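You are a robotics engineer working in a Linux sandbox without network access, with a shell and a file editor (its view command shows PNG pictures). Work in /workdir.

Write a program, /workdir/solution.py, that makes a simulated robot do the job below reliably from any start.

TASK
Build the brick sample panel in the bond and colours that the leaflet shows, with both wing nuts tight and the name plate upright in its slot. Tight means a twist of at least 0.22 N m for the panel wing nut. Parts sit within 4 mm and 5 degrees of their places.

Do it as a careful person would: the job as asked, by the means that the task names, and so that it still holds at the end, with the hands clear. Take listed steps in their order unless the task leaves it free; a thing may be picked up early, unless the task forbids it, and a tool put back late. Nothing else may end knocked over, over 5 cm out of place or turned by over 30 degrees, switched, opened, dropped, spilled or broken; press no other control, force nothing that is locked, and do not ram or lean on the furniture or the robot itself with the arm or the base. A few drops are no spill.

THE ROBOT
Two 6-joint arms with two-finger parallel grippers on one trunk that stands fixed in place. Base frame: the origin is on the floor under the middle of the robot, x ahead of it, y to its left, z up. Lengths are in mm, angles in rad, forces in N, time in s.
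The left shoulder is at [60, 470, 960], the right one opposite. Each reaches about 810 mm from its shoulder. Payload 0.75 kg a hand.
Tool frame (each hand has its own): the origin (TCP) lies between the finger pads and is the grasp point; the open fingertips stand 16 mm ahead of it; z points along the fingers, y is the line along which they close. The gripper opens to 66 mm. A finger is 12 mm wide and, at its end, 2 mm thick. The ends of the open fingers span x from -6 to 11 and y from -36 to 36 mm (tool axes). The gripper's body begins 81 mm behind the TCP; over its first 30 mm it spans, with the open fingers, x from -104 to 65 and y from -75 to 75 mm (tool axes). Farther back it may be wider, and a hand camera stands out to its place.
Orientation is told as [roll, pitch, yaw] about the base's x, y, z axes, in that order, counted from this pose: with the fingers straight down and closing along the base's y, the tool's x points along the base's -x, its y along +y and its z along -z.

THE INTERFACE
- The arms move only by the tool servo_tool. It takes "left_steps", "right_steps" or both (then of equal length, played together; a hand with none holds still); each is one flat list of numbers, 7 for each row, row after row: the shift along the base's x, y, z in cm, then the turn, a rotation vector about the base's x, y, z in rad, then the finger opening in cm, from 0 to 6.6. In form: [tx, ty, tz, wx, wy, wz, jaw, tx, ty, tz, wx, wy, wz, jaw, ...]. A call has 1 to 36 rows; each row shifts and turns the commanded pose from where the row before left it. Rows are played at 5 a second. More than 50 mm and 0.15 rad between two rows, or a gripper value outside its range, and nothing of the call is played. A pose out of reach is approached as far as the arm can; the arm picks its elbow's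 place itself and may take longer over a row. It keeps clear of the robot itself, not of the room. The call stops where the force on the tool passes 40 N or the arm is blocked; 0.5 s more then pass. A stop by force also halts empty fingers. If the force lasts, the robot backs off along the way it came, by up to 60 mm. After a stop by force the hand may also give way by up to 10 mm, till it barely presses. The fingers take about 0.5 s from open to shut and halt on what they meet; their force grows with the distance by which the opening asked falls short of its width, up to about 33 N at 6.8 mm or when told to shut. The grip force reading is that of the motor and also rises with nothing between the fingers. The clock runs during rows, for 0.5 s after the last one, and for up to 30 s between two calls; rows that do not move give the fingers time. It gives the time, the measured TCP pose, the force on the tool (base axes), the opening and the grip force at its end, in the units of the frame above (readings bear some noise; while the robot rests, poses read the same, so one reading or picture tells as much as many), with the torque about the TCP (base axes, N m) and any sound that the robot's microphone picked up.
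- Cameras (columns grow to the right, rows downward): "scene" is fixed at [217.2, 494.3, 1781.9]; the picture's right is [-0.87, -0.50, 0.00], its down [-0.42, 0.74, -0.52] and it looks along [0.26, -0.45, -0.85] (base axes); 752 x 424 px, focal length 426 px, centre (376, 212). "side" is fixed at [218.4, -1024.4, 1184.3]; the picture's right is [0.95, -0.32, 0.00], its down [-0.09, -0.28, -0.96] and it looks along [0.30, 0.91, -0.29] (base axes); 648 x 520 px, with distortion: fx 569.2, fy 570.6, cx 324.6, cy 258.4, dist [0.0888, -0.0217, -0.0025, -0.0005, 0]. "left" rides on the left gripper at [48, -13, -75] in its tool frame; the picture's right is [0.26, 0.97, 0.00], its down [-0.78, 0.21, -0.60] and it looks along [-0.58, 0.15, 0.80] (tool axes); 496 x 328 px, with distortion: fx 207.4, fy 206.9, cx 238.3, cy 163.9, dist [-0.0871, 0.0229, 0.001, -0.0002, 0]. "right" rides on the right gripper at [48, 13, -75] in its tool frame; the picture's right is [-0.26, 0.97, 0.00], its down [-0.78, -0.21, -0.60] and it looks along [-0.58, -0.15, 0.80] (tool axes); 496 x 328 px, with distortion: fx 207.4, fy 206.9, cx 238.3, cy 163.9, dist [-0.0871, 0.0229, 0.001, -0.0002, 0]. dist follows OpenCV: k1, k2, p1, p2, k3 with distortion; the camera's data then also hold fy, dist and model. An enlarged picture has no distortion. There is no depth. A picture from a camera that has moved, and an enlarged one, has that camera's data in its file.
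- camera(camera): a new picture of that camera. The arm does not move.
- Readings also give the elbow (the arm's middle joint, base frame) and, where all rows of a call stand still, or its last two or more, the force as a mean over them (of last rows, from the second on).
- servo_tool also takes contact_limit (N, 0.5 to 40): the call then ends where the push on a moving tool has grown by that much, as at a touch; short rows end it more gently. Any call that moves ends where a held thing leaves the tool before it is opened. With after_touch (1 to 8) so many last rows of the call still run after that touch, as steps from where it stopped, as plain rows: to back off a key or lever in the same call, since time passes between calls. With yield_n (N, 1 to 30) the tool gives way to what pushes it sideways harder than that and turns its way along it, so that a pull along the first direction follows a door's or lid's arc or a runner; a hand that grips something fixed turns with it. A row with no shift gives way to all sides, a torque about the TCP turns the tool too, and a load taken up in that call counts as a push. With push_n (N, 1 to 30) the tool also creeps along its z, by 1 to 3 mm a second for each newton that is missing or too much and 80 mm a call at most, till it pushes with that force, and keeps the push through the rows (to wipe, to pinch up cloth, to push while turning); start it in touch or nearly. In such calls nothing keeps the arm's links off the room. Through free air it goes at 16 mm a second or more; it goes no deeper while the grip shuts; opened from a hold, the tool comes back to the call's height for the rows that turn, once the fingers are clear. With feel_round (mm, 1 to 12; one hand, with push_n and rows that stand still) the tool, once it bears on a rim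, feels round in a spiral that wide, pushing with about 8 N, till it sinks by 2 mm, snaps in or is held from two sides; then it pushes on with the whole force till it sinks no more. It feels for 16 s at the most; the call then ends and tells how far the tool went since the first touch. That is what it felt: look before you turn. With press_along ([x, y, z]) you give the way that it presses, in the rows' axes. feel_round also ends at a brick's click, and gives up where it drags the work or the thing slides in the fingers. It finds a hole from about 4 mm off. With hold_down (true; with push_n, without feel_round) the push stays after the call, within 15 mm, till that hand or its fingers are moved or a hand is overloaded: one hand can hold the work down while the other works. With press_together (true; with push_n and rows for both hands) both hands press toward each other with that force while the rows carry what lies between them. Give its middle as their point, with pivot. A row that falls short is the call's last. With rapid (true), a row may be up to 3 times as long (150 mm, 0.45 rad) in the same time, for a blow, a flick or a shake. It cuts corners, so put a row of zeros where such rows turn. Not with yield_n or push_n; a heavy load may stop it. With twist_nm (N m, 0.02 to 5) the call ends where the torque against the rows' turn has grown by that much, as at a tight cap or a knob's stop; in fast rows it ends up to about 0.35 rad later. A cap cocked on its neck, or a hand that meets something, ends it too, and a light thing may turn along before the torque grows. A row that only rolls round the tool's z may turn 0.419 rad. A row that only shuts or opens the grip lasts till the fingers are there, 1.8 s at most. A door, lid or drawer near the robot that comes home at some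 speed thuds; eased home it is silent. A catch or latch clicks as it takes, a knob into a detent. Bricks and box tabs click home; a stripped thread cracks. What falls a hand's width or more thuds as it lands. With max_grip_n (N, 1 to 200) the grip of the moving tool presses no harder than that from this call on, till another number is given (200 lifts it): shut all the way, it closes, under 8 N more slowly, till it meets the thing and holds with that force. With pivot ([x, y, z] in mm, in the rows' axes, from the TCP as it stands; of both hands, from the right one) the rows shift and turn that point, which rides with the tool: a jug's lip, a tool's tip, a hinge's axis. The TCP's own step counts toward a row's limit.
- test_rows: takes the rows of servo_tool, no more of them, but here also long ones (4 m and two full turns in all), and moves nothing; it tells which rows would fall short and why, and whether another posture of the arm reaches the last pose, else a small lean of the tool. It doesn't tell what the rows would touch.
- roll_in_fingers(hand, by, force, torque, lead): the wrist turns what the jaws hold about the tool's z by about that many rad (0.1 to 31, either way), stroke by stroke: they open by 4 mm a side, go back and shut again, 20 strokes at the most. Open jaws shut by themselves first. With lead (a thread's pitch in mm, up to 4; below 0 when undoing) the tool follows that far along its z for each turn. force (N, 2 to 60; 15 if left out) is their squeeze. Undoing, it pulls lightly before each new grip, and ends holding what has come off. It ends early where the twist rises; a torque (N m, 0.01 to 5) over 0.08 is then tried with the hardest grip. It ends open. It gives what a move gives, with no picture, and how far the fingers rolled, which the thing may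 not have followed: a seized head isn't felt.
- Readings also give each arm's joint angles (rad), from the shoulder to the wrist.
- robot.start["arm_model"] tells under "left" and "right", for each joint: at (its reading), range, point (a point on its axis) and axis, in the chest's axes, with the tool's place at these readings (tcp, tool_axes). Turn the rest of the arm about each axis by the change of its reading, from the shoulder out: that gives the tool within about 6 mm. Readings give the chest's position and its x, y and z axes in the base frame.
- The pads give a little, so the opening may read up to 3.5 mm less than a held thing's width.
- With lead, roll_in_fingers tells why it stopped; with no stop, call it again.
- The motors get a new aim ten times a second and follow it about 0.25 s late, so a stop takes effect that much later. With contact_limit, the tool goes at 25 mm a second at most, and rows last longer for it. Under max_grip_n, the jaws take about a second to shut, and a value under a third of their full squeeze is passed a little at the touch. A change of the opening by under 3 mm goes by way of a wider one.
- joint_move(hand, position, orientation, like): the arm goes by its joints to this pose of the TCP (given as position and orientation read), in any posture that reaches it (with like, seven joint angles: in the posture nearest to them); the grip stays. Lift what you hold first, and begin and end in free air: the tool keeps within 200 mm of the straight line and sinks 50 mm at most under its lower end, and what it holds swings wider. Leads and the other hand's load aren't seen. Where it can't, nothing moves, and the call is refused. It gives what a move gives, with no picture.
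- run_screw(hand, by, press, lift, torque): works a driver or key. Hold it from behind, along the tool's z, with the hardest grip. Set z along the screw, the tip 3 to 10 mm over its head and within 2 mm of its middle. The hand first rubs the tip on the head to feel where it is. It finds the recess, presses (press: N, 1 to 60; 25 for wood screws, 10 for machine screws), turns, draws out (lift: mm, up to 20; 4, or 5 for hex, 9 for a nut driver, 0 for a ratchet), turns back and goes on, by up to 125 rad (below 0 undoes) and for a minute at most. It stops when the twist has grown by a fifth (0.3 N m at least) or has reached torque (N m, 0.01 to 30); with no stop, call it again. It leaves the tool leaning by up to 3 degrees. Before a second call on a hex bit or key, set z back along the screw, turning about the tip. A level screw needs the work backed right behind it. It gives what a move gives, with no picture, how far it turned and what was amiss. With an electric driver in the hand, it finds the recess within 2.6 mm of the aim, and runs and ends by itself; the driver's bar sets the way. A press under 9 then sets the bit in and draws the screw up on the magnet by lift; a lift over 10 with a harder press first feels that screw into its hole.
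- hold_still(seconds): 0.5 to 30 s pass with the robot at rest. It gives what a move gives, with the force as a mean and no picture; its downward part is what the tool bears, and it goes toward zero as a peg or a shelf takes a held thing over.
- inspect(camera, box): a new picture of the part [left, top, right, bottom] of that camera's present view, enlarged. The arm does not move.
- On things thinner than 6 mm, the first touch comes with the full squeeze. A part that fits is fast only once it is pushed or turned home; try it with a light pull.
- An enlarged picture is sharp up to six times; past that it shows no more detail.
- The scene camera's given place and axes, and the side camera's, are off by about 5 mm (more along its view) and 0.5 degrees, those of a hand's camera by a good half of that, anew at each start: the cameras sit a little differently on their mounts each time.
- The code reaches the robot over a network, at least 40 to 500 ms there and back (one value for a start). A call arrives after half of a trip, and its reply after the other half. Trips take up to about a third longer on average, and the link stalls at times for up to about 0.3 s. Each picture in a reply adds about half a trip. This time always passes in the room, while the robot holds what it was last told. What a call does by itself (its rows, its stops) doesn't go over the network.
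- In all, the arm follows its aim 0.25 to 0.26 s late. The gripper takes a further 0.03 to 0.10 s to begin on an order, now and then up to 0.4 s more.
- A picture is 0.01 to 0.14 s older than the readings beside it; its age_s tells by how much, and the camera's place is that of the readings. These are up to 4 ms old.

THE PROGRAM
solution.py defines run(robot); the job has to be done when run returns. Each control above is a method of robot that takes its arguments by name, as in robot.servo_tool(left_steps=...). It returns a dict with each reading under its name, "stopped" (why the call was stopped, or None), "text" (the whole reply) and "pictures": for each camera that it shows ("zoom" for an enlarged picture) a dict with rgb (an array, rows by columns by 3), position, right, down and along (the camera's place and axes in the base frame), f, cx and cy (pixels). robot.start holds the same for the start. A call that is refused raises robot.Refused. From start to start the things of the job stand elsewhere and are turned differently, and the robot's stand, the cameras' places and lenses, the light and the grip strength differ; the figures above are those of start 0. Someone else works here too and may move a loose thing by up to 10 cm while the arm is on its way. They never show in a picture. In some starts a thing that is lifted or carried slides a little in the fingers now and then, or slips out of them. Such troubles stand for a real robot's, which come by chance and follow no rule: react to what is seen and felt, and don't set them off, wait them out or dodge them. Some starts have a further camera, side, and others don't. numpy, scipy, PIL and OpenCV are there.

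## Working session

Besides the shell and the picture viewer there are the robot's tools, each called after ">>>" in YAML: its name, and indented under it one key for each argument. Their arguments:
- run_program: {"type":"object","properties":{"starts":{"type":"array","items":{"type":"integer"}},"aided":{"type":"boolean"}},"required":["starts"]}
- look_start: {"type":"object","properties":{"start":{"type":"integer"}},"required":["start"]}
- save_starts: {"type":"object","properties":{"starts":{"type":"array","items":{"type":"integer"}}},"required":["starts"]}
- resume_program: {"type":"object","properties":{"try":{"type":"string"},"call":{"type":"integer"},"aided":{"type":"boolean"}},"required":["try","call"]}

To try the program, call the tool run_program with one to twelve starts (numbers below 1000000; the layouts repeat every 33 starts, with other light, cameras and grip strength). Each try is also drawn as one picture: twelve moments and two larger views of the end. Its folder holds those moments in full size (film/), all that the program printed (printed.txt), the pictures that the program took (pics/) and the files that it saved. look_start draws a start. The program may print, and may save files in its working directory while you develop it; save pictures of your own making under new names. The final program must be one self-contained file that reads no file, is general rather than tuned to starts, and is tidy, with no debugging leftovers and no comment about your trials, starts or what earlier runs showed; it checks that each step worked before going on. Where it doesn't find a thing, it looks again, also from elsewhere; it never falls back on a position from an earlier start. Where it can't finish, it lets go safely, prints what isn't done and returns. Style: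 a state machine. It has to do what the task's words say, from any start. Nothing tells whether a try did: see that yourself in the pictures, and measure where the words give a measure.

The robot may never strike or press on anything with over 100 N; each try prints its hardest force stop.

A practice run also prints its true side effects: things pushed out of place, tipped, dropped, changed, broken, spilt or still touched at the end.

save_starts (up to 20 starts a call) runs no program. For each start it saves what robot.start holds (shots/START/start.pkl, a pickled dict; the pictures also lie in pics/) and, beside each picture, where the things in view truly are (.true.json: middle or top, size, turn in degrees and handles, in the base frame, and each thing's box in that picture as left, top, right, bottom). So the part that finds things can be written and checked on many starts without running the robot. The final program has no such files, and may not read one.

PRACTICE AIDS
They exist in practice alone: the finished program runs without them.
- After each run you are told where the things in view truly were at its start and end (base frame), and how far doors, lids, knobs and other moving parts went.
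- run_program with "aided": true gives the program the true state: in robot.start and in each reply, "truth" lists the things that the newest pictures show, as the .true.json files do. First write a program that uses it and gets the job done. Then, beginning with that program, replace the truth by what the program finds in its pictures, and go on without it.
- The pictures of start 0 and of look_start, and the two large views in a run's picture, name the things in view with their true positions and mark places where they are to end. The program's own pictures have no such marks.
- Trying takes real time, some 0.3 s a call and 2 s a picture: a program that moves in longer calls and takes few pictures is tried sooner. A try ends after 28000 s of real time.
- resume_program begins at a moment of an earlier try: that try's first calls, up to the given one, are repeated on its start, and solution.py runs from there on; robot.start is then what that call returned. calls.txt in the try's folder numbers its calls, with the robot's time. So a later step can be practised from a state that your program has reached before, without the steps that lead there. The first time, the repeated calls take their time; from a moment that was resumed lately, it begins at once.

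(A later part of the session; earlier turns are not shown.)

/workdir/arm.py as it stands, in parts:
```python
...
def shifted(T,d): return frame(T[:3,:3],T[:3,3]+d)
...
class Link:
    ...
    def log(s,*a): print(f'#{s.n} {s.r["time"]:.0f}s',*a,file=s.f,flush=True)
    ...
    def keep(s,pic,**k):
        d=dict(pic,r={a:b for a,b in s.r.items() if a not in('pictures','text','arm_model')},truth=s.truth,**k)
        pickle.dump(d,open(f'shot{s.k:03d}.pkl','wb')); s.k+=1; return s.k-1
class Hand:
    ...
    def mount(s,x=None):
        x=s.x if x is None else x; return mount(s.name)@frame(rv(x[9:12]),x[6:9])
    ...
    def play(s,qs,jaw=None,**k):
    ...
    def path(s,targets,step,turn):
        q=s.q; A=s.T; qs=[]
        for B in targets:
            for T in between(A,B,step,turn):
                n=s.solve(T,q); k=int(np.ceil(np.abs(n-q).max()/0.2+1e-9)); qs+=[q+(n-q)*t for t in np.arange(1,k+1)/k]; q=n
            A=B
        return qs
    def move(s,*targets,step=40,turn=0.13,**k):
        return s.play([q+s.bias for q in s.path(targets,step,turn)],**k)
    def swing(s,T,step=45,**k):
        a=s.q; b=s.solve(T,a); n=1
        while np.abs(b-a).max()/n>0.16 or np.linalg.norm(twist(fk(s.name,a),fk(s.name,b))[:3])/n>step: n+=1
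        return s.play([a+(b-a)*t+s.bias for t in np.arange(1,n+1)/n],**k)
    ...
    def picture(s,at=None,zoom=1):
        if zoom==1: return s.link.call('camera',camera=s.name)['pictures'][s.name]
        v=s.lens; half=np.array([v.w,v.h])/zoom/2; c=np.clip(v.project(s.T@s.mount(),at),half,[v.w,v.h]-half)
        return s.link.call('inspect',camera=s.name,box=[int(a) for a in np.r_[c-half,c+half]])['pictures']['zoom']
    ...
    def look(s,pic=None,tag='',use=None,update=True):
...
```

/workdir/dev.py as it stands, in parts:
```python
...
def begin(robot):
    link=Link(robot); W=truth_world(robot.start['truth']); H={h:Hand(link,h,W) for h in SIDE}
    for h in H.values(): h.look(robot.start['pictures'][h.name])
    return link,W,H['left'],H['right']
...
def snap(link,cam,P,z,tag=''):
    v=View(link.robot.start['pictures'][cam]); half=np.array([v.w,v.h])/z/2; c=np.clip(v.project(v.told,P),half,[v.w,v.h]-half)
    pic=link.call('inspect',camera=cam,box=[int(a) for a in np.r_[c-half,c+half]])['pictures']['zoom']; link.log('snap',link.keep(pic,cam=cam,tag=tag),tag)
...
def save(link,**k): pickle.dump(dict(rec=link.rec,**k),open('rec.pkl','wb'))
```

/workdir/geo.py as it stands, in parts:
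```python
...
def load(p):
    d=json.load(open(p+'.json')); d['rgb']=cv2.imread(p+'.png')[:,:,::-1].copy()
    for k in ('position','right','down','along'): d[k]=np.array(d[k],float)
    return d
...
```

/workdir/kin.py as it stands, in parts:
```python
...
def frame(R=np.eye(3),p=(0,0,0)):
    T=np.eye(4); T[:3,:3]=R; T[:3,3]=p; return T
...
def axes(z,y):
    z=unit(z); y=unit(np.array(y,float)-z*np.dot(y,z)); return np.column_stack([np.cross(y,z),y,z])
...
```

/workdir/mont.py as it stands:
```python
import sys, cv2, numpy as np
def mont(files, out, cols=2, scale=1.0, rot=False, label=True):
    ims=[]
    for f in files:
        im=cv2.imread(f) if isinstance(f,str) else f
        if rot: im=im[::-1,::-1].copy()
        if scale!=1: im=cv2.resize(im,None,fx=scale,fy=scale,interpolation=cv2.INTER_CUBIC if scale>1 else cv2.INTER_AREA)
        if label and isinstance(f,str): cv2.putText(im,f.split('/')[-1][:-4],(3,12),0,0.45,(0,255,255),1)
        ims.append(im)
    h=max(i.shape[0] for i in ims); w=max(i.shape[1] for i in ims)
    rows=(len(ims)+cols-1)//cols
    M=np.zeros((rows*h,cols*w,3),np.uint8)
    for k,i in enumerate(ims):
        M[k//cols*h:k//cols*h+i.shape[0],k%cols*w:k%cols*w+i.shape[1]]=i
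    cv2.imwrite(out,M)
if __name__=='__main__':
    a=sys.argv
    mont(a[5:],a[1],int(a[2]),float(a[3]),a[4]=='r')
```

```bash
cd /workdir && cat vis.py && cat shapes.py && cat dev.py && cat solution.py && cat show.py && cat lg
```

```text
import numpy as np, cv2
from scipy.ndimage import gaussian_filter1d
from scipy.spatial import ConvexHull
from kin import *

TABLE_Z=740.
COLOURS=dict(table=(185,160,120),steel=(150,150,150),dark=(70,70,74),brown=(120,76,60),red=(190,66,44),
             buff=(190,165,115),mortar=(150,150,148),brass=(190,150,40),yellow=(200,170,35),wood=(170,140,100),
             hole=(45,42,40),paper=(185,185,172),black=(30,30,32),unknown=(128,128,128))
KINDS=list(COLOURS); LOGC=np.log(np.array([COLOURS[k] for k in KINDS],float)+10)
UNKNOWN,BLACK,TABLE=KINDS.index('unknown'),KINDS.index('black'),KINDS.index('table')
PLANES=10

class Shape:
    """Convex solids that hide things, and the edges that a picture is matched on."""
    def __init__(s): s.planes=[]; s.kinds=[]; s.edges=[]; s.points=[]
    def hull(s,pts,kind):
        eq=np.unique(ConvexHull(pts).equations.round(4),axis=0)
        s.planes.append(np.vstack([eq,np.tile(eq[:1],(PLANES-len(eq),1))])); s.kinds.append(KINDS.index(kind)); s.points.append(np.array(pts,float))
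        return s
    def edge(s,a,b,n1,n2,r=0.,w=1.,sides=(-1,-1)):
        s.edges.append(np.r_[a,b,unit(n1),unit(n2),r,w,sides]); return s
    def box(s,lo,hi,kind,r=0.,w=(1,1,1),skip=()):
        B=np.array([lo,hi],float)
        s.hull([[B[i,0],B[j,1],B[k,2]] for i in (0,1) for j in (0,1) for k in (0,1)],kind)
        B+=[[r],[-r]]
        for ax in range(3):
            u,v=(ax+1)%3,(ax+2)%3
            for i in (0,1):
                for j in (0,1):
                    if not w[ax] or (u,i) in skip or (v,j) in skip: continue
                    a=B[0].copy(); a[u],a[v]=B[i,u],B[j,v]; b=a.copy(); b[ax]=B[1,ax]
                    s.edge(a,b,np.eye(3)[u]*(2*i-1),np.eye(3)[v]*(2*j-1),r,w[ax])
        return s
    def post(s,x,y,z0,z1,r,kind,w=1.):
        a=np.arange(8)*np.pi/4
        s.hull([[x+r*np.cos(t),y+r*np.sin(t),z] for t in a for z in (z0,z1)],kind)
        if w:
            s.edge([x,y,z0],[x,y,z1],EZ,EZ,r,w); s.edge([x,y,z1],[x,y,z0],EZ,EZ,r,w)
        return s
    def ring(s,c,r,inner,outer,w=1.,n=8,up=1):
        t=np.arange(n+1)*2*np.pi/n*up; P=np.array(c)+r*1.04*np.column_stack([np.cos(t),np.sin(t),0*t])
        for a,b in zip(P,P[1:]): s.edge(a,b,up*EZ+[0,1e-3,0],up*EZ,0,w,(KINDS.index(inner),KINDS.index(outer)))
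        return s

class Body:
    def __init__(s,name,shape,T): s.name,s.shape,s.T=name,shape,T

class View:
    def __init__(s,pic):
        s.rgb=pic['rgb'].astype(np.float32); s.h,s.w=s.rgb.shape[:2]
        s.f=np.array([pic['f'],pic.get('fy',pic['f'])],float); s.c=np.array([pic['cx'],pic['cy']],float)-PIXEL_SHIFT
        s.dist=np.array(pic['dist'],float) if 'dist' in pic else None
        U,_,V=np.linalg.svd(np.column_stack([pic['right'],pic['down'],pic['along']]))
        s.told=frame(U@V,pic['position'])
        s.lim=s.normal(np.array([[0,s.c[1]],[s.w,s.c[1]],[s.c[0],0],[s.c[0],s.h]]))[[0,1,2,3],[0,0,1,1]]
    def pixel(s,n):
        if s.dist is not None:
            k1,k2,p1,p2,k3=s.dist[:5]; x,y=n[...,0],n[...,1]; r=x*x+y*y; g=1+r*(k1+r*(k2+r*k3))
            n=np.stack([x*g+2*p1*x*y+p2*(r+2*x*x),y*g+p1*(r+2*y*y)+2*p2*x*y],-1)
        return n*s.f+s.c
    def normal(s,px):
        n=(px-s.c)/s.f
        if s.dist is not None:
            for _ in range(12): n=n+(px-s.pixel(n))/s.f
        return n
    def project(s,T,P):
        X=(np.asarray(P,float)-T[:3,3])@T[:3,:3]
        return s.pixel(np.clip(X[...,:2]/np.maximum(X[...,2:],1e-3),-2,2))
    def rays(s,T,px):
        n=s.normal(np.asarray(px,float)); return np.concatenate([n,np.ones(n.shape[:-1]+(1,))],-1)@T[:3,:3].T
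    def sample(s,px):
        px=px.astype(np.float32); sh=px.shape[:-1]; n=px.size//2; m=np.zeros((-(-n//1024)*1024,2),np.float32); m[:n]=px.reshape(-1,2)
        return cv2.remap(s.rgb,m.reshape(-1,1024,2),None,cv2.INTER_LINEAR,borderMode=cv2.BORDER_REPLICATE).reshape(-1,3)[:n].reshape(sh+(3,))
PIXEL_SHIFT=0.5

def cast(bodies,o,D):
    """First hit of each ray: depth, kind and body number."""
    depth=np.full(len(D),np.inf,np.float32); kind=np.full(len(D),UNKNOWN); who=np.full(len(D),-1)
    D=D.astype(np.float32); DD=(D*D).sum(1)
    for i,b in enumerate(bodies):
        sh=b.shape
        if not sh.planes: continue
        if not hasattr(sh,'packed'):
            P=np.vstack(sh.points); sh.packed=np.array(sh.planes,np.float32); sh.lo,sh.hi=P.min(0),P.max(0)
        lo=((o-b.T[:3,3])@b.T[:3,:3]).astype(np.float32); d=D@b.T[:3,:3].astype(np.float32); d[d==0]=1e-9
        t0,t1=(sh.lo-lo)/d,(sh.hi-lo)/d
        k=np.nonzero(np.maximum(np.minimum(t0,t1).max(1),0)<np.maximum(t0,t1).min(1))[0]
        if not len(k): continue
        N=sh.packed.reshape(-1,4); den=d[k]@N[:,:3].T; den[den==0]=1e-9
        t=(-(N[:,:3]@lo+N[:,3])/den).reshape(len(k),-1,PLANES); den=den.reshape(t.shape)
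        near=np.where(den<0,t,-np.inf).max(2); far=np.where(den>0,t,np.inf).min(2)
        near[(near>far)|(near<0)]=np.inf; j=near.argmin(1); near=near.min(1); m=near<depth[k]
        depth[k[m]]=near[m]; kind[k[m]]=np.array(sh.kinds)[j[m]]; who[k[m]]=i
    return depth,kind,who

def pieces(view,T,bodies,use,length):
    """Short visible pieces of the edges of the bodies numbered in use."""
    o=T[:3,3]; R=T[:3,:3]; rows=[]
    for i in use:
        b=bodies[i]
        if not b.shape.edges: continue
        E=np.array(b.shape.edges); M=b.T[:3,:3].T
        rows.append(np.column_stack([E[:,0:3]@M+b.T[:3,3],E[:,3:6]@M+b.T[:3,3],E[:,6:9]@M,E[:,9:12]@M,E[:,12:],np.full(len(E),i),np.arange(len(E))]))
    E=np.vstack(rows); A,B,n1,n2=E[:,0:3],E[:,3:6],E[:,6:9],E[:,9:12]
    v=o-A; side=np.cross(B-A,v); side/=np.linalg.norm(side,axis=1,keepdims=True)+1e-9
    f1,f2=(n1*v).sum(1)+0>E[:,12],(n2*v).sum(1)>E[:,12]; mid=n1+n2; mid/=np.linalg.norm(mid,axis=1,keepdims=True)
    post=(n1*n2).sum(1)>1-1e-9
    out=np.where(post[:,None],side,np.where((f1&f2)[:,None],mid,side*np.sign((side*mid).sum(1))[:,None]))*E[:,12:13]
    keep=f1|f2|post; E=E[keep]; A=((A+out)[keep]-o)@R; B=((B+out)[keep]-o)@R
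    t0=np.zeros(len(E)); t1=np.ones(len(E)); L=view.lim
    for n,c in (([0,0,1],-15),([1,0,-L[0]],0),([-1,0,L[1]],0),([0,1,-L[2]],0),([0,-1,L[3]],0)):
        a,b=A@np.array(n,float)+c,B@np.array(n,float)+c; t=a/np.where(a==b,1e-9,a-b)
        t0=np.where(a<0,np.maximum(t0,np.where(b<0,2,t)),t0); t1=np.where(b<0,np.minimum(t1,t),t1)
    keep=t1>t0; E=E[keep]; A,B=(A+(B-A)*t0[:,None])[keep],(A+(B-A)*t1[:,None])[keep]
    a,b=A[:,:2]/A[:,2:],B[:,:2]/B[:,2:]; size=np.linalg.norm(b-a,axis=1)*view.f[0]
    count=np.where(size>1.5,np.maximum(1,np.round(size/length)),0).astype(int)
    e=np.repeat(np.arange(len(E)),count); u=(np.arange(len(e))-np.repeat(np.cumsum(count)-count,count)+0.5)/count[e]
    n=a[e]+(b-a)[e]*u[:,None]; z=1/((1-u)/A[e,2]+u/B[e,2]); half=(b-a)[e]/count[e,None]*0.4
    N=np.column_stack([-half[:,1],half[:,0]]); N/=np.linalg.norm(N,axis=1,keepdims=True)+1e-12
    step=N/view.f[0]; Q=np.stack([n-half,n+half,n-2*step,n+2*step])
    D=np.concatenate([Q,np.ones(Q.shape[:2]+(1,))],-1)@R.T
    depth,kind,who=(x.reshape(4,-1) for x in cast(bodies,o,D.reshape(-1,3)))
    slack=3+np.abs(z*z*(1/B[e,2]-1/A[e,2]))/count[e]*0.5+0.01*z
    px=view.pixel(n); sides=kind[2:].T.copy(); own=E[e,14]>=0; sides[own]=E[e][own][:,[15,14]][:,::-1]
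    keep=(depth[:2]>z-slack).all(0)&(px>3).all(1)&(px<[view.w-4,view.h-4]).all(1)&~((kind[2:]==BLACK)&(who[2:]!=E[e,16])).any(0)
    keep&=~((depth[2:]<z-slack-12-0.1*z)&(who[2:]!=E[e,16])).any(0)
    X=np.column_stack([n*z[:,None],z])
    weight=E[e,13]*np.minimum(1,(size[e]/count[e]/length)**0.5)
    return dict(n=n[keep],N=N[keep],half=half[keep],X=X[keep],P=X[keep]@R.T+o,sides=sides[keep],w=weight[keep],body=E[e,16][keep].astype(int),edge=E[e,17][keep].astype(int))

def split(c):
    """Log colour as brightness and two tints."""
    return np.stack([c.mean(-1),c[...,0]-c[...,1],c[...,1]-c[...,2]],-1)

def measure(view,p,reach,count=6,blur=0.9):
    """The strongest steps in colour across each piece: their offsets in pixels and their weights."""
    o=np.arange(-reach-4,reach+5); t=np.linspace(-1,1,5)
    G=p['n'][:,None,None]+o[None,:,None,None]*p['N'][:,None,None]/view.f[0]+t[None,None,:,None]*p['half'][:,None,None]
    px=view.pixel(G); prof=view.sample(px).mean(2); inside=((px[:,:,2]>1)&(px[:,:,2]<[view.w-2,view.h-2])).all(-1)
    D=gaussian_filter1d(prof,blur,axis=1,order=1); C=gaussian_filter1d(prof,4,axis=1)+15
    size=np.linalg.norm(C,axis=-1,keepdims=True); lum=(D*C).sum(-1,keepdims=True)/size
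    m=np.sqrt(lum[...,0]**2+9*((D-lum*C/size)**2).sum(-1))/size[...,0]
    L=split(np.log(prof+10))*[0.45,1,1]; seen=L[:,6:-2]-L[:,2:-6]
    want=split(LOGC[p['sides'][:,1]]-LOGC[p['sides'][:,0]])*[0.45,1,1]; want[(p['sides']==UNKNOWN).any(1)]=0
    sure=np.clip(np.linalg.norm(want,axis=1)/0.25-0.3,0,1)[:,None]
    cos=(seen*want[:,None]).sum(-1)/(np.linalg.norm(seen,axis=-1)*np.linalg.norm(want,axis=1)[:,None]+1e-9)
    fit=sure*np.clip(cos*1.1+0.2,0.03,1)+(1-sure)*0.6
    a,b,c=m[:,3:-5],m[:,4:-4],m[:,5:-3]
    w=np.where((b>a)&(b>=c)&inside[:,4:-4],fit*b*b/(b*b+0.03**2)*(0.7+0.3*np.minimum(b/0.15,1)),0)
    at=o[4:-4]+np.clip(0.5*(a-c)/np.minimum(a-2*b+c,-1e-9),-0.5,0.5)
    k=np.argsort(-w,axis=1)[:,:count]
    return np.take_along_axis(at,k,1),np.take_along_axis(w,k,1)

def shift_rows(view,T,p,centre):
    """Pixel shift across each piece for a small move (shift, turn about centre) of the piece."""
    X=p['X']; g=np.column_stack([p['N'],-(p['N']*p['n']).sum(1)])/X[:,2:]*view.f[0]@T[:3,:3].T
    return np.hstack([g,np.cross(p['P']-centre,g)])

def nudge(T,d,centre):
    R=rv(d[3:]); return frame(R@T[:3,:3],R@(T[:3,3]-centre)+centre+d[:3])

def solve(J,at,w,pw,x0,sigmas,starts=1,rng=np.random.default_rng(0)):
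    """Best x (unit normal prior about x0) with J x on measured steps; soft matches, from many starts."""
    n=J.shape[1]; X=np.zeros((starts,n)); J=J.astype(np.float32); at=at.astype(np.float32); w=w.astype(np.float32)
    if starts>1:
        cand=np.vstack([np.zeros(n),x0+rng.standard_normal((starts*40,n))*rng.uniform(0.3,1.3,(starts*40,1))]).astype(np.float32)
        R=int(np.abs(at).max())+3; grid=np.arange(-R,R+1,dtype=np.float32)
        table=(w[:,None]*np.exp(-0.5*((grid[None,:,None]-at[:,None])/sigmas[0])**2)).max(2); table=(table-table.mean(1,keepdims=True))*pw[:,None]
        sub=np.nonzero(rng.random(len(J))<250/len(J))[0]
        idx=np.clip(np.rint(cand@J[sub].T).astype(np.int32)+R,0,2*R)+(sub*(2*R+1)).astype(np.int32)
        order=np.argsort(-table.ravel()[idx].sum(1)); X=cand[np.r_[0,order[:starts-1]]].astype(float)
    JJ=(J[:,:,None]*J[:,None]).reshape(len(J),-1) if n<=12 else None
    for sg in sigmas:
        r=at-(X.astype(np.float32)@J.T)[:,:,None]; e=w*np.exp(-0.5*(r/sg)**2); tot=e.sum(2); k=pw/(tot+0.12)/(sg*sg+0.3)/3
        H=((tot*k)@JJ).reshape(-1,n,n) if JJ is not None else np.array([(J.T*t)@J for t in tot*k])
        H=H+np.eye(n); X=X+np.linalg.solve(H,(((e*r).sum(2)*k)@J+(x0-X))[...,None])[...,0]
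    r=at-(X@J.T)[:,:,None]; hit=(w*np.exp(-0.5*(r/max(sigmas[-1],0.9))**2)).max(2)
    best=np.argmax(hit@pw-0.5*((X-x0)**2).sum(1))
    return X[best],np.linalg.inv(H[best]),hit[best]

def locate(view,T,S,bodies,use,wide=True,length=12):
    """The camera's pose near T; S maps a unit normal to its error (shift, turn about the camera)."""
    x=np.zeros(S.shape[1]); c=T[:3,3]; now=T
    for stage in range(3 if wide else 2):
        p=pieces(view,now,bodies,use,length)
        if len(p['n'])<8: return T,None,0,0
        J=-shift_rows(view,now,p,c)@S
        if stage==0:
            spread=np.percentile(np.linalg.norm(J,axis=1),80); at,w=measure(view,p,int(np.clip(2.5*spread+3,6,45)),8)
            d,C,hit=solve(J,at,w,p['w'],-x,[2.5,2.5,2,2,1.6,1.3,1,1],24 if wide else 6)
        else:
            at,w=measure(view,p,6,3); d,C,hit=solve(J,at,w,p['w'],-x,[2,1.5,1.2,1,0.8,0.8] if stage==1 and wide else [1.2,1,0.8,0.7,0.7])
        x=x+d; now=nudge(T,S@x,c)
    return now,S@C@S.T,float(hit@p['w']/p['w'].sum()),len(hit)
from vis import *
SLIP_H,SLIP_T,WEB,LIP=57.,20.,6.,3.5
ROD_Y,ROD_TOP,FLOOR=208.4,280.,14.
def slip_shape(colour,length):
    a=length/2; s=Shape().box([-10,-a+4.5,0],[10,a-4.5,SLIP_H],colour,r=1.2,w=(0.7,1,0.7))
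    for k in (-1,1):
        s.box([-8.8,min(k*a,k*(a-5)),1],[8.8,max(k*a,k*(a-5)),SLIP_H-1],'mortar',r=1.5,w=(0.5,0,0.5),skip=[(1,int(k<0))])
    return s
def channel(s,z0,z1,below):
    """A rail's web from z0 to z1 with its lips."""
    a=222.5; s.hull([[x,y,z] for x in (-13.5,13.5) for y in (-a,a) for z in (z0,z1)],'steel')
    for k in (-1,1):
        for z,u in ((z1,1),(z0,-1))[:1+below]:
            s.hull([[k*x,y,z+u*h] for x,h in ((10.8,0),(13.5,0),(13.5,LIP),(12.5,LIP)) for y in (-a,a)],'steel')
            s.edge([k*13.5,-a,z+u*LIP],[k*13.5,a,z+u*LIP],k*EX,u*EZ)
            s.edge([-13.5,k*a,z],[13.5,k*a,z],k*EY,u*EZ)
        if not below:
            s.edge([k*13.5,-a,z0],[k*13.5,a,z0],k*EX,-EZ); s.edge([-13.5,k*a,z0],[13.5,k*a,z0],k*EY,-EZ)
        for j in (-1,1): s.edge([j*13.5,k*a,z0-LIP*below],[j*13.5,k*a,z1+LIP],j*EX,k*EY)
    return s
def rail_shape(holes=True):
    s=channel(Shape(),LIP,LIP+WEB,True)
    if holes:
        for k in (-1,1): s.ring([0,k*ROD_Y,LIP+WEB],4.5,'hole','steel',w=1.5)
    return s
def base_shape():
    s=Shape().box([-60.5,-239.5,0],[29,239.5,5.5],'dark',w=(1,1,0),skip=[(2,0)])
    channel(s,5.5,FLOOR,False)
    s.box([-53,-55,5],[-39,55,17],'dark',w=(0,0,0))
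    for k in (-1,1):
        s.post(0,k*ROD_Y,FLOOR,ROD_TOP-2,4,'steel'); s.edge([-2.5,k*ROD_Y,ROD_TOP],[2.5,k*ROD_Y,ROD_TOP],EZ,EZ+[0,1e-2,0],w=0)
        s.ring([-40.5,k*220,7],5,'steel','dark',w=0.6)
    return s
def table_shape(): return Shape().box([-380,-600,-25],[230,600,0],'table',w=(0,0,0))
def leaflet_shape():
    s=Shape(); P=np.array([[35,-110,0],[35,-470,0],[135,-470,290],[135,-110,290]],float)
    return s.hull(np.vstack([P,P+[3,0,0],[[150,-110,0],[150,-470,0]]]),'paper')
def plate_shape(): return Shape().box([-2,-50,0],[2,50,46],'yellow',w=(0.5,1,1))
def finger_shape(k):
    prof=((18,0,3,-7,8),(-30,0,26,-10,20),(-52,0,50,-12,24),(-85,0,50,-16,24))
    s=Shape()
    for a,b in zip(prof,prof[1:]): s.hull([[x,k*y,z] for z,y0,y1,x0,x1 in (a,b) for y in (y0-0.5,y1) for x in (x0,x1)],'black')
    return s
FINGERS={k:finger_shape(k) for k in (-1,1)}
def fingers(T,gap): return [Body('finger',FINGERS[k],T@frame(p=[0,k*gap/2,0])) for k in (-1,1)]
from arm import *
from dbg import truth_world
from xp import tilt
np.set_printoptions(precision=2,suppress=True,linewidth=200)
def begin(robot):
    link=Link(robot); W=truth_world(robot.start['truth']); H={h:Hand(link,h,W) for h in SIDE}
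    for h in H.values(): h.look(robot.start['pictures'][h.name])
    return link,W,H['left'],H['right']
def lean(yaw,alpha,cam):
    """tool closing along the body's x (body turned by yaw), leaning alpha toward the robot, camera on the body's cam*y side"""
    return rz(yaw)@ry(-alpha)@np.column_stack([[0,cam,0],[cam,0,0],[0,0,-1]])
def yaw_of(T): return np.arctan2(-T[0,1],T[1,1])
def snap(link,cam,P,z,tag=''):
    v=View(link.robot.start['pictures'][cam]); half=np.array([v.w,v.h])/z/2; c=np.clip(v.project(v.told,P),half,[v.w,v.h]-half)
    pic=link.call('inspect',camera=cam,box=[int(a) for a in np.r_[c-half,c+half]])['pictures']['zoom']; link.log('snap',link.keep(pic,cam=cam,tag=tag),tag)
def near_truth(link,p,name=None):
    c=[t for t in link.truth if name is None or name in t['name']]
    if not c: return None
    t=min(c,key=lambda t:np.linalg.norm(np.array(t['centre'])-p)); return t['name'],t['centre'],t['yaw'],t['tilt']
def save(link,**k): pickle.dump(dict(rec=link.rec,**k),open('rec.pkl','wb'))
import sys; sys.path.insert(0,'/workdir')
from dev import *
def run(robot):
    link,W,L,R=begin(robot)
    try: test(link,W,L,R)
    finally: save(link)
def test(link,W,L,R):
    h=R; b=min([b for b in W if b.name=='slip' and b.T[1,3]<0],key=lambda b:b.T[0,3]); cam=1
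    h.swing(frame(lean(0,0,cam),[420,-380,960])); h.look()
    h.swing(frame(lean(0,0.5,cam),[400,-400,900])); h.look()
    for al in (25,35,45,52):
        a=al*DEG; d=20*np.tan(a)+6; gap=20*np.cos(a)+d*np.sin(a)
        tip=np.array([-10,0,57-d])+gap/2*np.array([np.cos(a),0,np.sin(a)])
        G=lambda: b.T@frame(lean(0,a,cam),tip-16*np.array([np.sin(a),0,-np.cos(a)]))
        h.move(G()@frame(p=[0,0,-45]),jaw=gap+20); h.look()
        h.move(G(),step=15); h.settle(G()); h.look(); h.settle(G()); h.state('at')
        h.grip(0,max_grip_n=200); h.grip(0); h.state(f'grip {al} want {gap:.1f}'); snap(link,'side',b.T[:3,3]+[0,0,60],4,f'grip {al}'); link.log(near_truth(link,b.T[:3,3]))
        h.move(shifted(G(),[0,0,25]),step=8); h.state('lift'); snap(link,'side',b.T[:3,3]+[0,0,60],4,'lift'); link.log(near_truth(link,b.T[:3,3]))
        link.call('hold_still',seconds=5); h.state('hold'); snap(link,'side',b.T[:3,3]+[0,0,60],4,'hold'); link.log(near_truth(link,b.T[:3,3]))
        h.move(G(),step=8); h.grip(gap+20); h.move(G()@frame(p=[0,0,-45]),step=15)
        snap(link,'side',b.T[:3,3]+[0,0,60],4,'after'); t=near_truth(link,b.T[:3,3]); link.log(t)
        if t[3]>3: break
        b.T=frame(rz((t[2]+90)*DEG),t[1][:2]+[740])
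import sys,pickle,cv2,glob
from mont import mont
def sh(run,idx,out='v/a.png',cols=3,scale=1.0):
    ims=[]
    for i in idx:
        c=pickle.load(open(f'{run}/shot{i:03d}.pkl','rb')); im=c['rgb'][:,:,::-1].copy()
        if c['cam'] in('left','right'): im=im[::-1,::-1].copy()
        im=cv2.resize(im,None,fx=scale,fy=scale,interpolation=cv2.INTER_CUBIC if scale>1 else cv2.INTER_AREA)
        cv2.putText(im,f"{i} {c['tag']}",(3,14),0,0.5,(0,255,255),1); ims.append(im)
    mont(ims,out,cols)
def last(k=-1): return sorted(glob.glob('/workdir/runs/*'))[k]
if __name__=='__main__':
    a=sys.argv; run=last() if a[1]=='-' else 'runs/'+a[1]
    idx=range(len(glob.glob(run+'/shot*.pkl'))) if a[2]=='all' else eval(a[2])
    sh(run,idx,a[5] if len(a)>5 else 'v/a.png',int(a[3]),float(a[4]))
#!/bin/bash
d=$(ls -d /workdir/runs/* | tail -${2:-1} | head -1); echo $d; grep -vE "${1:-^$}" $d/log.txt | cut -c1-${3:-210}
```

View /workdir/start0/pics/000_scene.png

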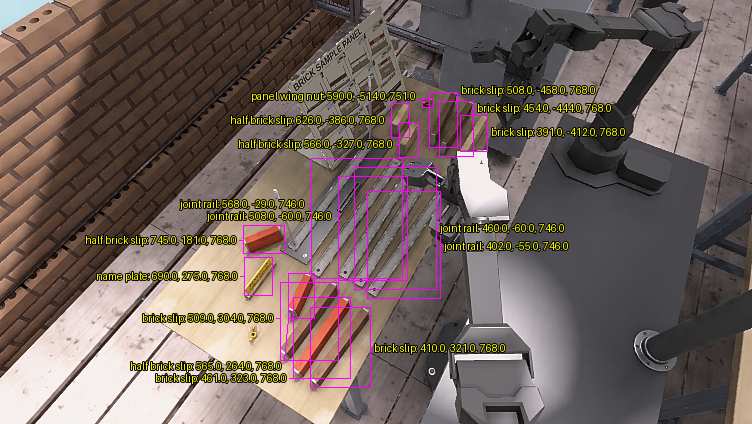

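```bash
cd /workdir && cat xp.py | head -60; cat dbg.py; python3 - <<'E'
import pickle,numpy as np
for n in (0,3,7,12,16,34):
    s=pickle.load(open(f'shots/{n}/start.pkl','rb'))
    am=s['arm_model']['left']
    print(n,s['chest position'],[k for k in s['pictures']], str(am)[:230])
E
```

```text
"""exploration helpers"""
import numpy as np, cv2, pickle, time
from kin import *
np.set_printoptions(precision=2,suppress=True,linewidth=200)
def mount(h):
    s=-SIDE[h]
    z=unit([-0.577,-0.153*s,0.802]); x=unit([-0.256*s,0.9666,0]); y=np.cross(z,x); y=unit(y); x=np.cross(y,z)
    return frame(np.column_stack([x,y,z]),[48.3,12.8*s,-74.7])
def campose(c): return frame(np.column_stack([c['right'],c['down'],c['along']]),c['position'])
def project(c,P,T=None):
    T=campose(c) if T is None else T
    X=(np.atleast_2d(P)-T[:3,3])@T[:3,:3]; x=X[:,0]/X[:,2]; y=X[:,1]/X[:,2]
    if 'dist' in c:
        k1,k2,p1,p2,k3=c['dist']; r=x*x+y*y; g=1+r*(k1+r*(k2+r*k3))
        x,y=x*g+2*p1*x*y+p2*(r+2*x*x),y*g+p1*(r+2*y*y)+2*p2*x*y
    return np.column_stack([c['f']*x+c['cx'],c.get('fy',c['f'])*y+c['cy']])
class X:
    def __init__(s,robot):
        s.rb=robot; s.r=robot.start; s.f=open('log.txt','w'); s.t0=time.time()
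        s.cmd={h:read_pose(s.r,h) for h in SIDE}; s.jaw={h:66. for h in SIDE}; s.n=0; s.shots=[]
        for h in SIDE:
            if s.r[h+'_finger_gap']<64: s.jaw[h]=0 if s.r[h+'_gripper_force']>10 else s.r[h+'_finger_gap']
        s.cams=dict(robot.start['pictures']); s.truth=robot.start.get('truth')
    def log(s,*a): print(*a,file=s.f,flush=True)
    def T(s,h): return read_pose(s.r,h)
    def q(s,h): return read_q(s.r,h)
    def state(s,h,tag=''):
        r=s.r; s.log(f'#{s.n}',tag,r['time'],h[0],r[h+'_position'],r[h+'_orientation'],'q',s.q(h),'F',r[h+'_force'],'M',r[h+'_wrist_torque'],'gap',r[h+'_finger_gap'],r[h+'_gripper_force'],r['stopped'] or '',r.get('sound',''))
    def call(s,name,**k):
        r=getattr(s.rb,name)(**k); s.n+=1
        if 'left_position' in r: s.r=r
        if r.get('truth'): s.truth=r['truth']
        return r
    def play(s,h,poses,jaws=None,**k):
        jaws=[s.jaw[h]]*len(poses) if jaws is None else jaws
        rows=[]; T=s.cmd[h]
        for P,j in zip(poses,jaws):
            rows.append(list((P[:3,3]-T[:3,3])/10)+list(logm(P[:3,:3]@T[:3,:3].T))+[j/10]); T=P
        for i in range(0,len(rows),36):
            r=s.call('servo_tool',**{h+'_steps':[float(x) for row in rows[i:i+36] for x in row]},**k)
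            if r['stopped']:
                s.log('STOP',r['stopped']); s.cmd[h]=s.T(h); s.jaw[h]=jaws[-1]; return r
        s.cmd[h]=T; s.jaw[h]=jaws[-1]
        return r
    def line(s,A,B,step=35,turn=0.12):
        w=logm(B[:3,:3]@A[:3,:3].T); d=B[:3,3]-A[:3,3]
        n=int(max(1,np.ceil(np.linalg.norm(d)/step),np.ceil(np.linalg.norm(w)/turn)))
        return [frame(rv(w*t)@A[:3,:3],A[:3,3]+d*t) for t in np.arange(1,n+1)/n]
    def move(s,h,*Ts,step=35,turn=0.12,jaw=None,**k):
        P=[]; A=s.cmd[h]
        for B in Ts: P+=s.line(A,B,step,turn); A=B
        if jaw is not None: s.jaw[h]=jaw
        return s.play(h,P,**k)
    def jpath(s,h,q0,q1,step=35,turn=0.12):
        for n in range(1,200):
            P=[fk(h,q0+(q1-q0)*t) for t in np.arange(0,n+1)/n]
            if np.abs(q1-q0).max()/n<0.15 and all(np.linalg.norm(a[:3,3]-b[:3,3])<step and np.linalg.norm(logm(a[:3,:3].T@b[:3,:3]))<turn for a,b in zip(P,P[1:])): return P[1:]
    def jmove(s,h,T,q1=None,**k):
        q0=ik(h,s.cmd[h],s.q(h)); q1=ik(h,T,q0) if q1 is None else q1
        if q1 is None: s.log('no ik',T[:3,3]); return None
from shapes import *
from xp import mount
import pickle,glob,json
def ld(run,i): return pickle.load(open(f'/workdir/runs/{run}/shot{i:03d}.pkl','rb'))
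def truth_world(truth):
    pl=[t for t in truth if t['name']=='name plate'][0]['centre']; B=frame(p=[pl[0]-20,pl[1]-335,740])
    out=[Body('base',base_shape(),B),Body('table',table_shape(),B),Body('leaflet',leaflet_shape(),B)]
    rank={}
    for t in sorted(truth,key=lambda t:t['centre'][0]):
        T=frame(rz(np.radians(t['yaw']+90)),t['centre'][:2]+[740]); left=t['centre'][1]>0
        if t['name']=='brick slip':
            k=rank[left]=rank.get(left,-1)+1
            out.append(Body('slip',slip_shape((['buff','brown','brown'],['brown','red','brown'])[left][k],203),T))
        if t['name']=='half brick slip': out.append(Body('half',slip_shape('red' if left else 'buff',101.5),T))
        if t['name']=='joint rail': out.append(Body('rail',rail_shape(),T))
        if t['name']=='name plate': T[2,3]=745; out.append(Body('plate',plate_shape(),T))
    return out
def draw(view,T,bodies,use=None,scale=2,flip=True,length=12,tint=True):
    im=cv2.resize(np.clip(view.rgb[:,:,::-1],0,255).astype(np.uint8),None,fx=scale,fy=scale,interpolation=cv2.INTER_CUBIC)
    p=pieces(view,T,bodies,range(len(bodies)) if use is None else use,length)
    if len(p['n']):
        at,w=measure(view,p,4,3); hit=(w*np.exp(-0.5*at**2)).max(1)
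        for n,h,k in zip(p['n'],p['half'],hit):
            a,b=[tuple((((view.pixel(n+s*h*0.7)+0.5)*scale-0.5)*16).astype(int)) for s in (-1,1)]
            cv2.line(im,a,b,(0,255,0) if k>0.25 else (255,0,255),1,cv2.LINE_AA,4)
    if tint:
        u,v=np.meshgrid(np.arange(2,view.w,8),np.arange(2,view.h,8)); px=np.stack([u,v],-1).reshape(-1,2)
        k=cast(bodies,T[:3,3],view.rays(T,px))[1]
        for q in px[k==BLACK]: cv2.circle(im,tuple((q*scale).astype(int)),1,(0,128,255),-1)
    return im[::-1,::-1].copy() if flip else im
0 [0.0, 0.0, 960.1] ['scene', 'right', 'left', 'side'] {'at': [1.06273, 0.34383, 0.0, 1.02416, 0.00052, 1.78896, 1.05732], 'range': [[-3.05433, 3.05433], [-1.81514, 1.22173], [0.0, 0.0], [0.03491, 3.10669], [-3.05433, 3.05433], [-1.8326, 2.19911], [-3.05433, 3.05433]], 'point': [[60.0
3 [0.2, -0.1, 959.9] ['scene', 'right', 'left', 'side'] {'at': [1.04824, 0.21852, 0.0, 1.20777, 0.00017, 1.73154, 1.04475], 'range': [[-3.05433, 3.05433], [-1.81514, 1.22173], [0.0, 0.0], [0.03491, 3.10669], [-3.05433, 3.05433], [-1.8326, 2.19911], [-3.05433, 3.05433]], 'point': [[60.0
7 [-0.0, -0.1, 960.0] ['scene', 'right', 'left', 'side'] {'at': [1.05069, 0.22497, 0.0, 1.19887, -0.00105, 1.73102, 1.04824], 'range': [[-3.05433, 3.05433], [-1.81514, 1.22173], [0.0, 0.0], [0.03491, 3.10669], [-3.05433, 3.05433], [-1.8326, 2.19911], [-3.05433, 3.05433]], 'point': [[60.
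12 [-0.1, -0.1, 960.1] ['scene', 'right', 'left', 'side'] {'at': [1.065, 0.36059, 0.0, 0.99938, 0.00122, 1.79821, 1.06011], 'range': [[-3.05433, 3.05433], [-1.81514, 1.22173], [0.0, 0.0], [0.03491, 3.10669], [-3.05433, 3.05433], [-1.8326, 2.19911], [-3.05433, 3.05433]], 'point': [[60.0, 
16 [0.1, -0.0, 960.1] ['scene', 'right', 'left', 'side'] {'at': [1.06168, 0.33737, 0.0, 1.0355, 0.00035, 1.78617, 1.05732], 'range': [[-3.05433, 3.05433], [-1.81514, 1.22173], [0.0, 0.0], [0.03491, 3.10669], [-3.05433, 3.05433], [-1.8326, 2.19911], [-3.05433, 3.05433]], 'point': [[60.0,
34 [0.0, 0.0, 959.9] ['scene', 'right', 'left', 'side'] {'at': [1.06936, 0.40003, 0.0, 0.93689, 0.0014, 1.82003, 1.06378], 'range': [[-3.05433, 3.05433], [-1.81514, 1.22173], [0.0, 0.0], [0.03491, 3.10669], [-3.05433, 3.05433], [-1.8326, 2.19911], [-3.05433, 3.05433]], 'point': [[60.0,
```

```bash
cd /workdir && cat > solution.py <<'E'
import sys; sys.path.insert(0,'/workdir')
from dev import *
def run(robot):
    link,W,L,R=begin(robot)
    try: test(link,W,L,R)
    finally: save(link)
def toward(h,P,az,lean,dist):
    z=np.array([np.cos(az)*np.sin(lean),np.sin(az)*np.sin(lean),-np.cos(lean)])
    return frame(axes(z,[np.sin(az),-np.cos(az),0]),np.array(P)-dist*z)
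def zoom(h,P,z,tag):
    pic=h.picture(np.array(P,float),z); h.link.log('zoom',h.link.keep(pic,cam=h.name,tag=tag,T=h.T@h.mount()),tag)
def test(link,W,L,R):
    B=W[0].T[:3,3]
    link.log(R.T.round(2))
    for roll,tag in ((0.3,'a'),(0.3+np.pi/2,'b')):
        R.swing(frame(rz(roll-0.6)@DOWN,[400,-440,1060]),jaw=40); R.look()
        snap(link,'side',R.T[:3,3]+[0,0,50],2.2,'grip '+tag); link.keep(dict(rgb=np.zeros((9,9,3),np.uint8)),cam='side',tag='pose',T=R.T)
        snap(link,'side',R.T[:3,3]+[0,0,15],5,'tip '+tag)
    R.swing(frame(DOWN,[350,-300,1000]),jaw=66)
    P=B+[-46,0,15]
    for h,az,ln in ((R,0.3,0.9),(R,1.2,0.9)):
        T=toward(h,P,az,ln,70)
        if np.dot(T[:3,0],[0,0,1])<0: T=T@frame(rz(np.pi))
        h.swing(shifted(T,[0,0,70])); h.look(); h.move(T); h.look(); zoom(h,P,2,'slot')
    R.move(shifted(R.T,[-60,-100,120]))
    N=[t for t in link.truth if 'nut' in t['name']]
    N=[t for t in link.robot.start['truth'] if 'nut' in t['name']][0]['centre']
    for h,az,ln,P,tag in ((R,0.0,0.6,np.array(N),'nut'),(L,0.1,0.7,B+[20,335,15],'holder'),(L,-0.9,0.8,B+[20,335,15],'holder')):
        T=toward(h,P,az,ln,100)
        if np.dot(T[:3,0],[0,0,1])<0: T=T@frame(rz(np.pi))
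        h.swing(shifted(T,[-20,0,70])); h.look(); h.move(T); h.look(); zoom(h,P,2.5 if tag!='nut' else 5,tag)
    rng=np.random.default_rng(1)
    for h in (L,R):
        q0=h.q
        for i in range(22):
            q=ik(h.name,h.cmd,h.q); h.play([q+rng.standard_normal(6)*rng.choice([0.006,0.02])*[0.6,0.7,1,1.5,1.5,1.5]+(q0-q)*0.3+[0,-0.004,0,0,0,0]])
E
python3 -c "
from dev import *
print(axes([1,0,-1],[0,-1,0]))"
```

```text
[[ 0.71  0.    0.71]
 [ 0.   -1.    0.  ]
 [ 0.71  0.   -0.71]]
```

>>> run_program:
  starts: [2]
  aided: true

```text
start 2: the program crashed; ended at 35 s after 20 calls; force stops 0; side effects: none; picture: runs/009_start2/film.png
truly, at the start (base frame, mm): brick slip middle [352.0, 398.0, 768.0], turned -87.0 degrees; brick slip middle [416.0, -374.0, 768.0], turned -92.0 degrees; joint rail middle [338.0, 28.0, 746.0], turned -91.0 degrees; half brick slip middle [525.0, 315.0, 768.0], turned -90.0 degrees; brick slip middle [338.0, -399.0, 768.0], turned -90.0 degrees; half brick slip middle [686.0, 216.0, 768.0], turned -94.0 degrees; joint rail middle [419.0, -7.0, 746.0], turned -91.0 degrees; brick slip middle [481.0, 333.0, 768.0], turned -91.0 degrees; brick slip middle [477.0, -387.0, 768.0], turned -93.0 degrees; joint rail middle [464.0, -10.0, 746.0], turned -90.0 degrees; half brick slip middle [538.0, -305.0, 768.0], turned -96.0 degrees; brick slip middle [443.0, 384.0, 768.0], turned -91.0 degrees; half brick slip middle [600.0, -342.0, 768.0], turned -78.0 degrees; joint rail middle [536.0, 22.0, 746.0], turned -88.0 degrees; name plate middle [640.0, 325.0, 768.0], turned -90.0 degrees; panel wing nut middle [608.0, -483.0, 751.0], turned -102.0 degrees
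truly, at the end (base frame, mm): brick slip middle [352.0, 398.0, 768.0], turned -87.0 degrees; brick slip middle [416.0, -374.0, 768.0], turned -92.0 degrees; joint rail middle [338.0, 28.0, 746.0], turned -91.0 degrees; half brick slip middle [525.0, 315.0, 768.0], turned -90.0 degrees; brick slip middle [338.0, -399.0, 768.0], turned -90.0 degrees; half brick slip middle [686.0, 216.0, 768.0], turned -94.0 degrees; joint rail middle [419.0, -7.0, 746.0], turned -91.0 degrees; brick slip middle [481.0, 333.0, 768.0], turned -91.0 degrees; brick slip middle [477.0, -387.0, 768.0], turned -93.0 degrees; joint rail middle [464.0, -10.0, 746.0], turned -90.0 degrees; half brick slip middle [538.0, -305.0, 768.0], turned -96.0 degrees; brick slip middle [443.0, 384.0, 768.0], turned -91.0 degrees; half brick slip middle [600.0, -342.0, 768.0], turned -78.0 degrees; joint rail middle [536.0, 22.0, 746.0], turned -88.0 degrees; name plate middle [640.0, 325.0, 768.0], turned -90.0 degrees; panel wing nut middle [608.0, -483.0, 751.0], turned -102.0 degrees
Traceback (most recent call last):
  File "solution.py", line 5, in run
    try: test(link,W,L,R)
         ~~~~^^^^^^^^^^^^
  File "solution.py", line 31, in test
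    h.swing(shifted(T,[-20,0,70])); h.look(); h.move(T); h.look(); zoom(h,P,2.5 if tag!='nut' else 5,tag)
    ~~~~~~~^^^^^^^^^^^^^^^^^^^^^^^
  File "/workdir/arm.py", line 84, in swing
    a=s.q; b=s.solve(T,a); n=1
             ~~~~~~~^^^^^
  File "/workdir/arm.py", line 53, in solve
    if n is None: raise Unreachable(s.name)
                  ^^^^^^^^^^^^^^^^^^^^^^^^^
arm.Unreachable: right
```

```bash
cd /workdir && ./lg TEXT; python3 show.py - "[3,5,7,9]" 2 1.0
```

```text
/workdir/runs/009_start2
#0 0s look 0 left  0.57 398 d [-2.8 -2.5  5.1] [-1.17 -1.29 -0.16]
#0 0s look 1 right  0.52 492 d [-7.1  2.9  3.5] [-0.63 -0.97  2.78]
#0 0s [[  -1.     -0.05    0.01  298.84]
 [  -0.05    1.     -0.02 -173.82]
 [  -0.01   -0.02   -1.   1086.83]
 [   0.      0.      0.      1.  ]]
#2 3s look 2 right  0.42 277 d [-1.7  0.1 -0.6] [-0.3   0.16  0.04]
#3 3s snap 3 grip a
#4 3s snap 5 tip a
#6 9s look 6 right  0.43 292 d [ 3.3 -5.8  0.3] [-0.56 -0.46 -0.09]
#7 9s snap 7 grip b
#8 9s snap 9 tip b
#11 20s look 10 right  0.48 478 d [ 1.6 -3.3 -2.3] [-0.19  0.33  0.05]
#13 22s look 11 right  0.51 385 d [-0.1  0.2  0.2] [0.05 0.15 0.19]
#14 22s zoom 12 slot
#15 25s RESYNC right None [ -0.72 -36.93  51.51  -0.02  -0.     0.51]
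#16 25s look 13 right  0.5 352 d [-0.1  0.2  0.6] [-0.04 -0.1  -0.  ]
#17 26s RESYNC right None [ -1.69 -38.2  -22.34  -0.03   0.     0.49]
#18 26s look 14 right  0.5 359 d [ 0.3 -0.1  0.7] [ 0.08 -0.01 -0.12]
#19 26s zoom 15 slot
```

View /workdir/v/a.png

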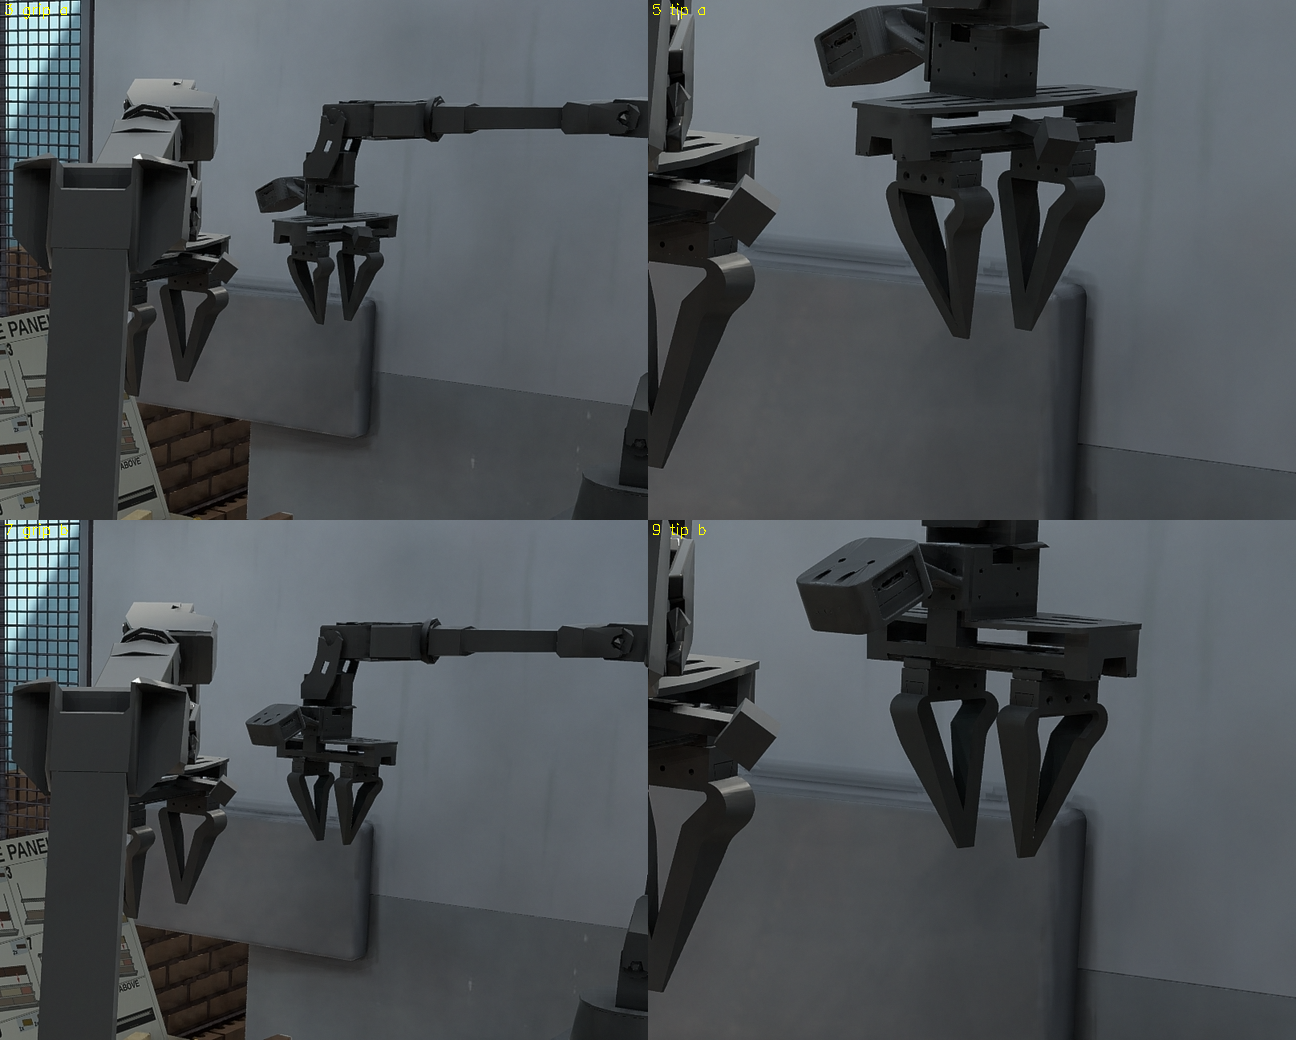

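```bash
cd /workdir && python3 show.py - "[11,12,14,15]" 2 1.5
```

```text
(no output)
```

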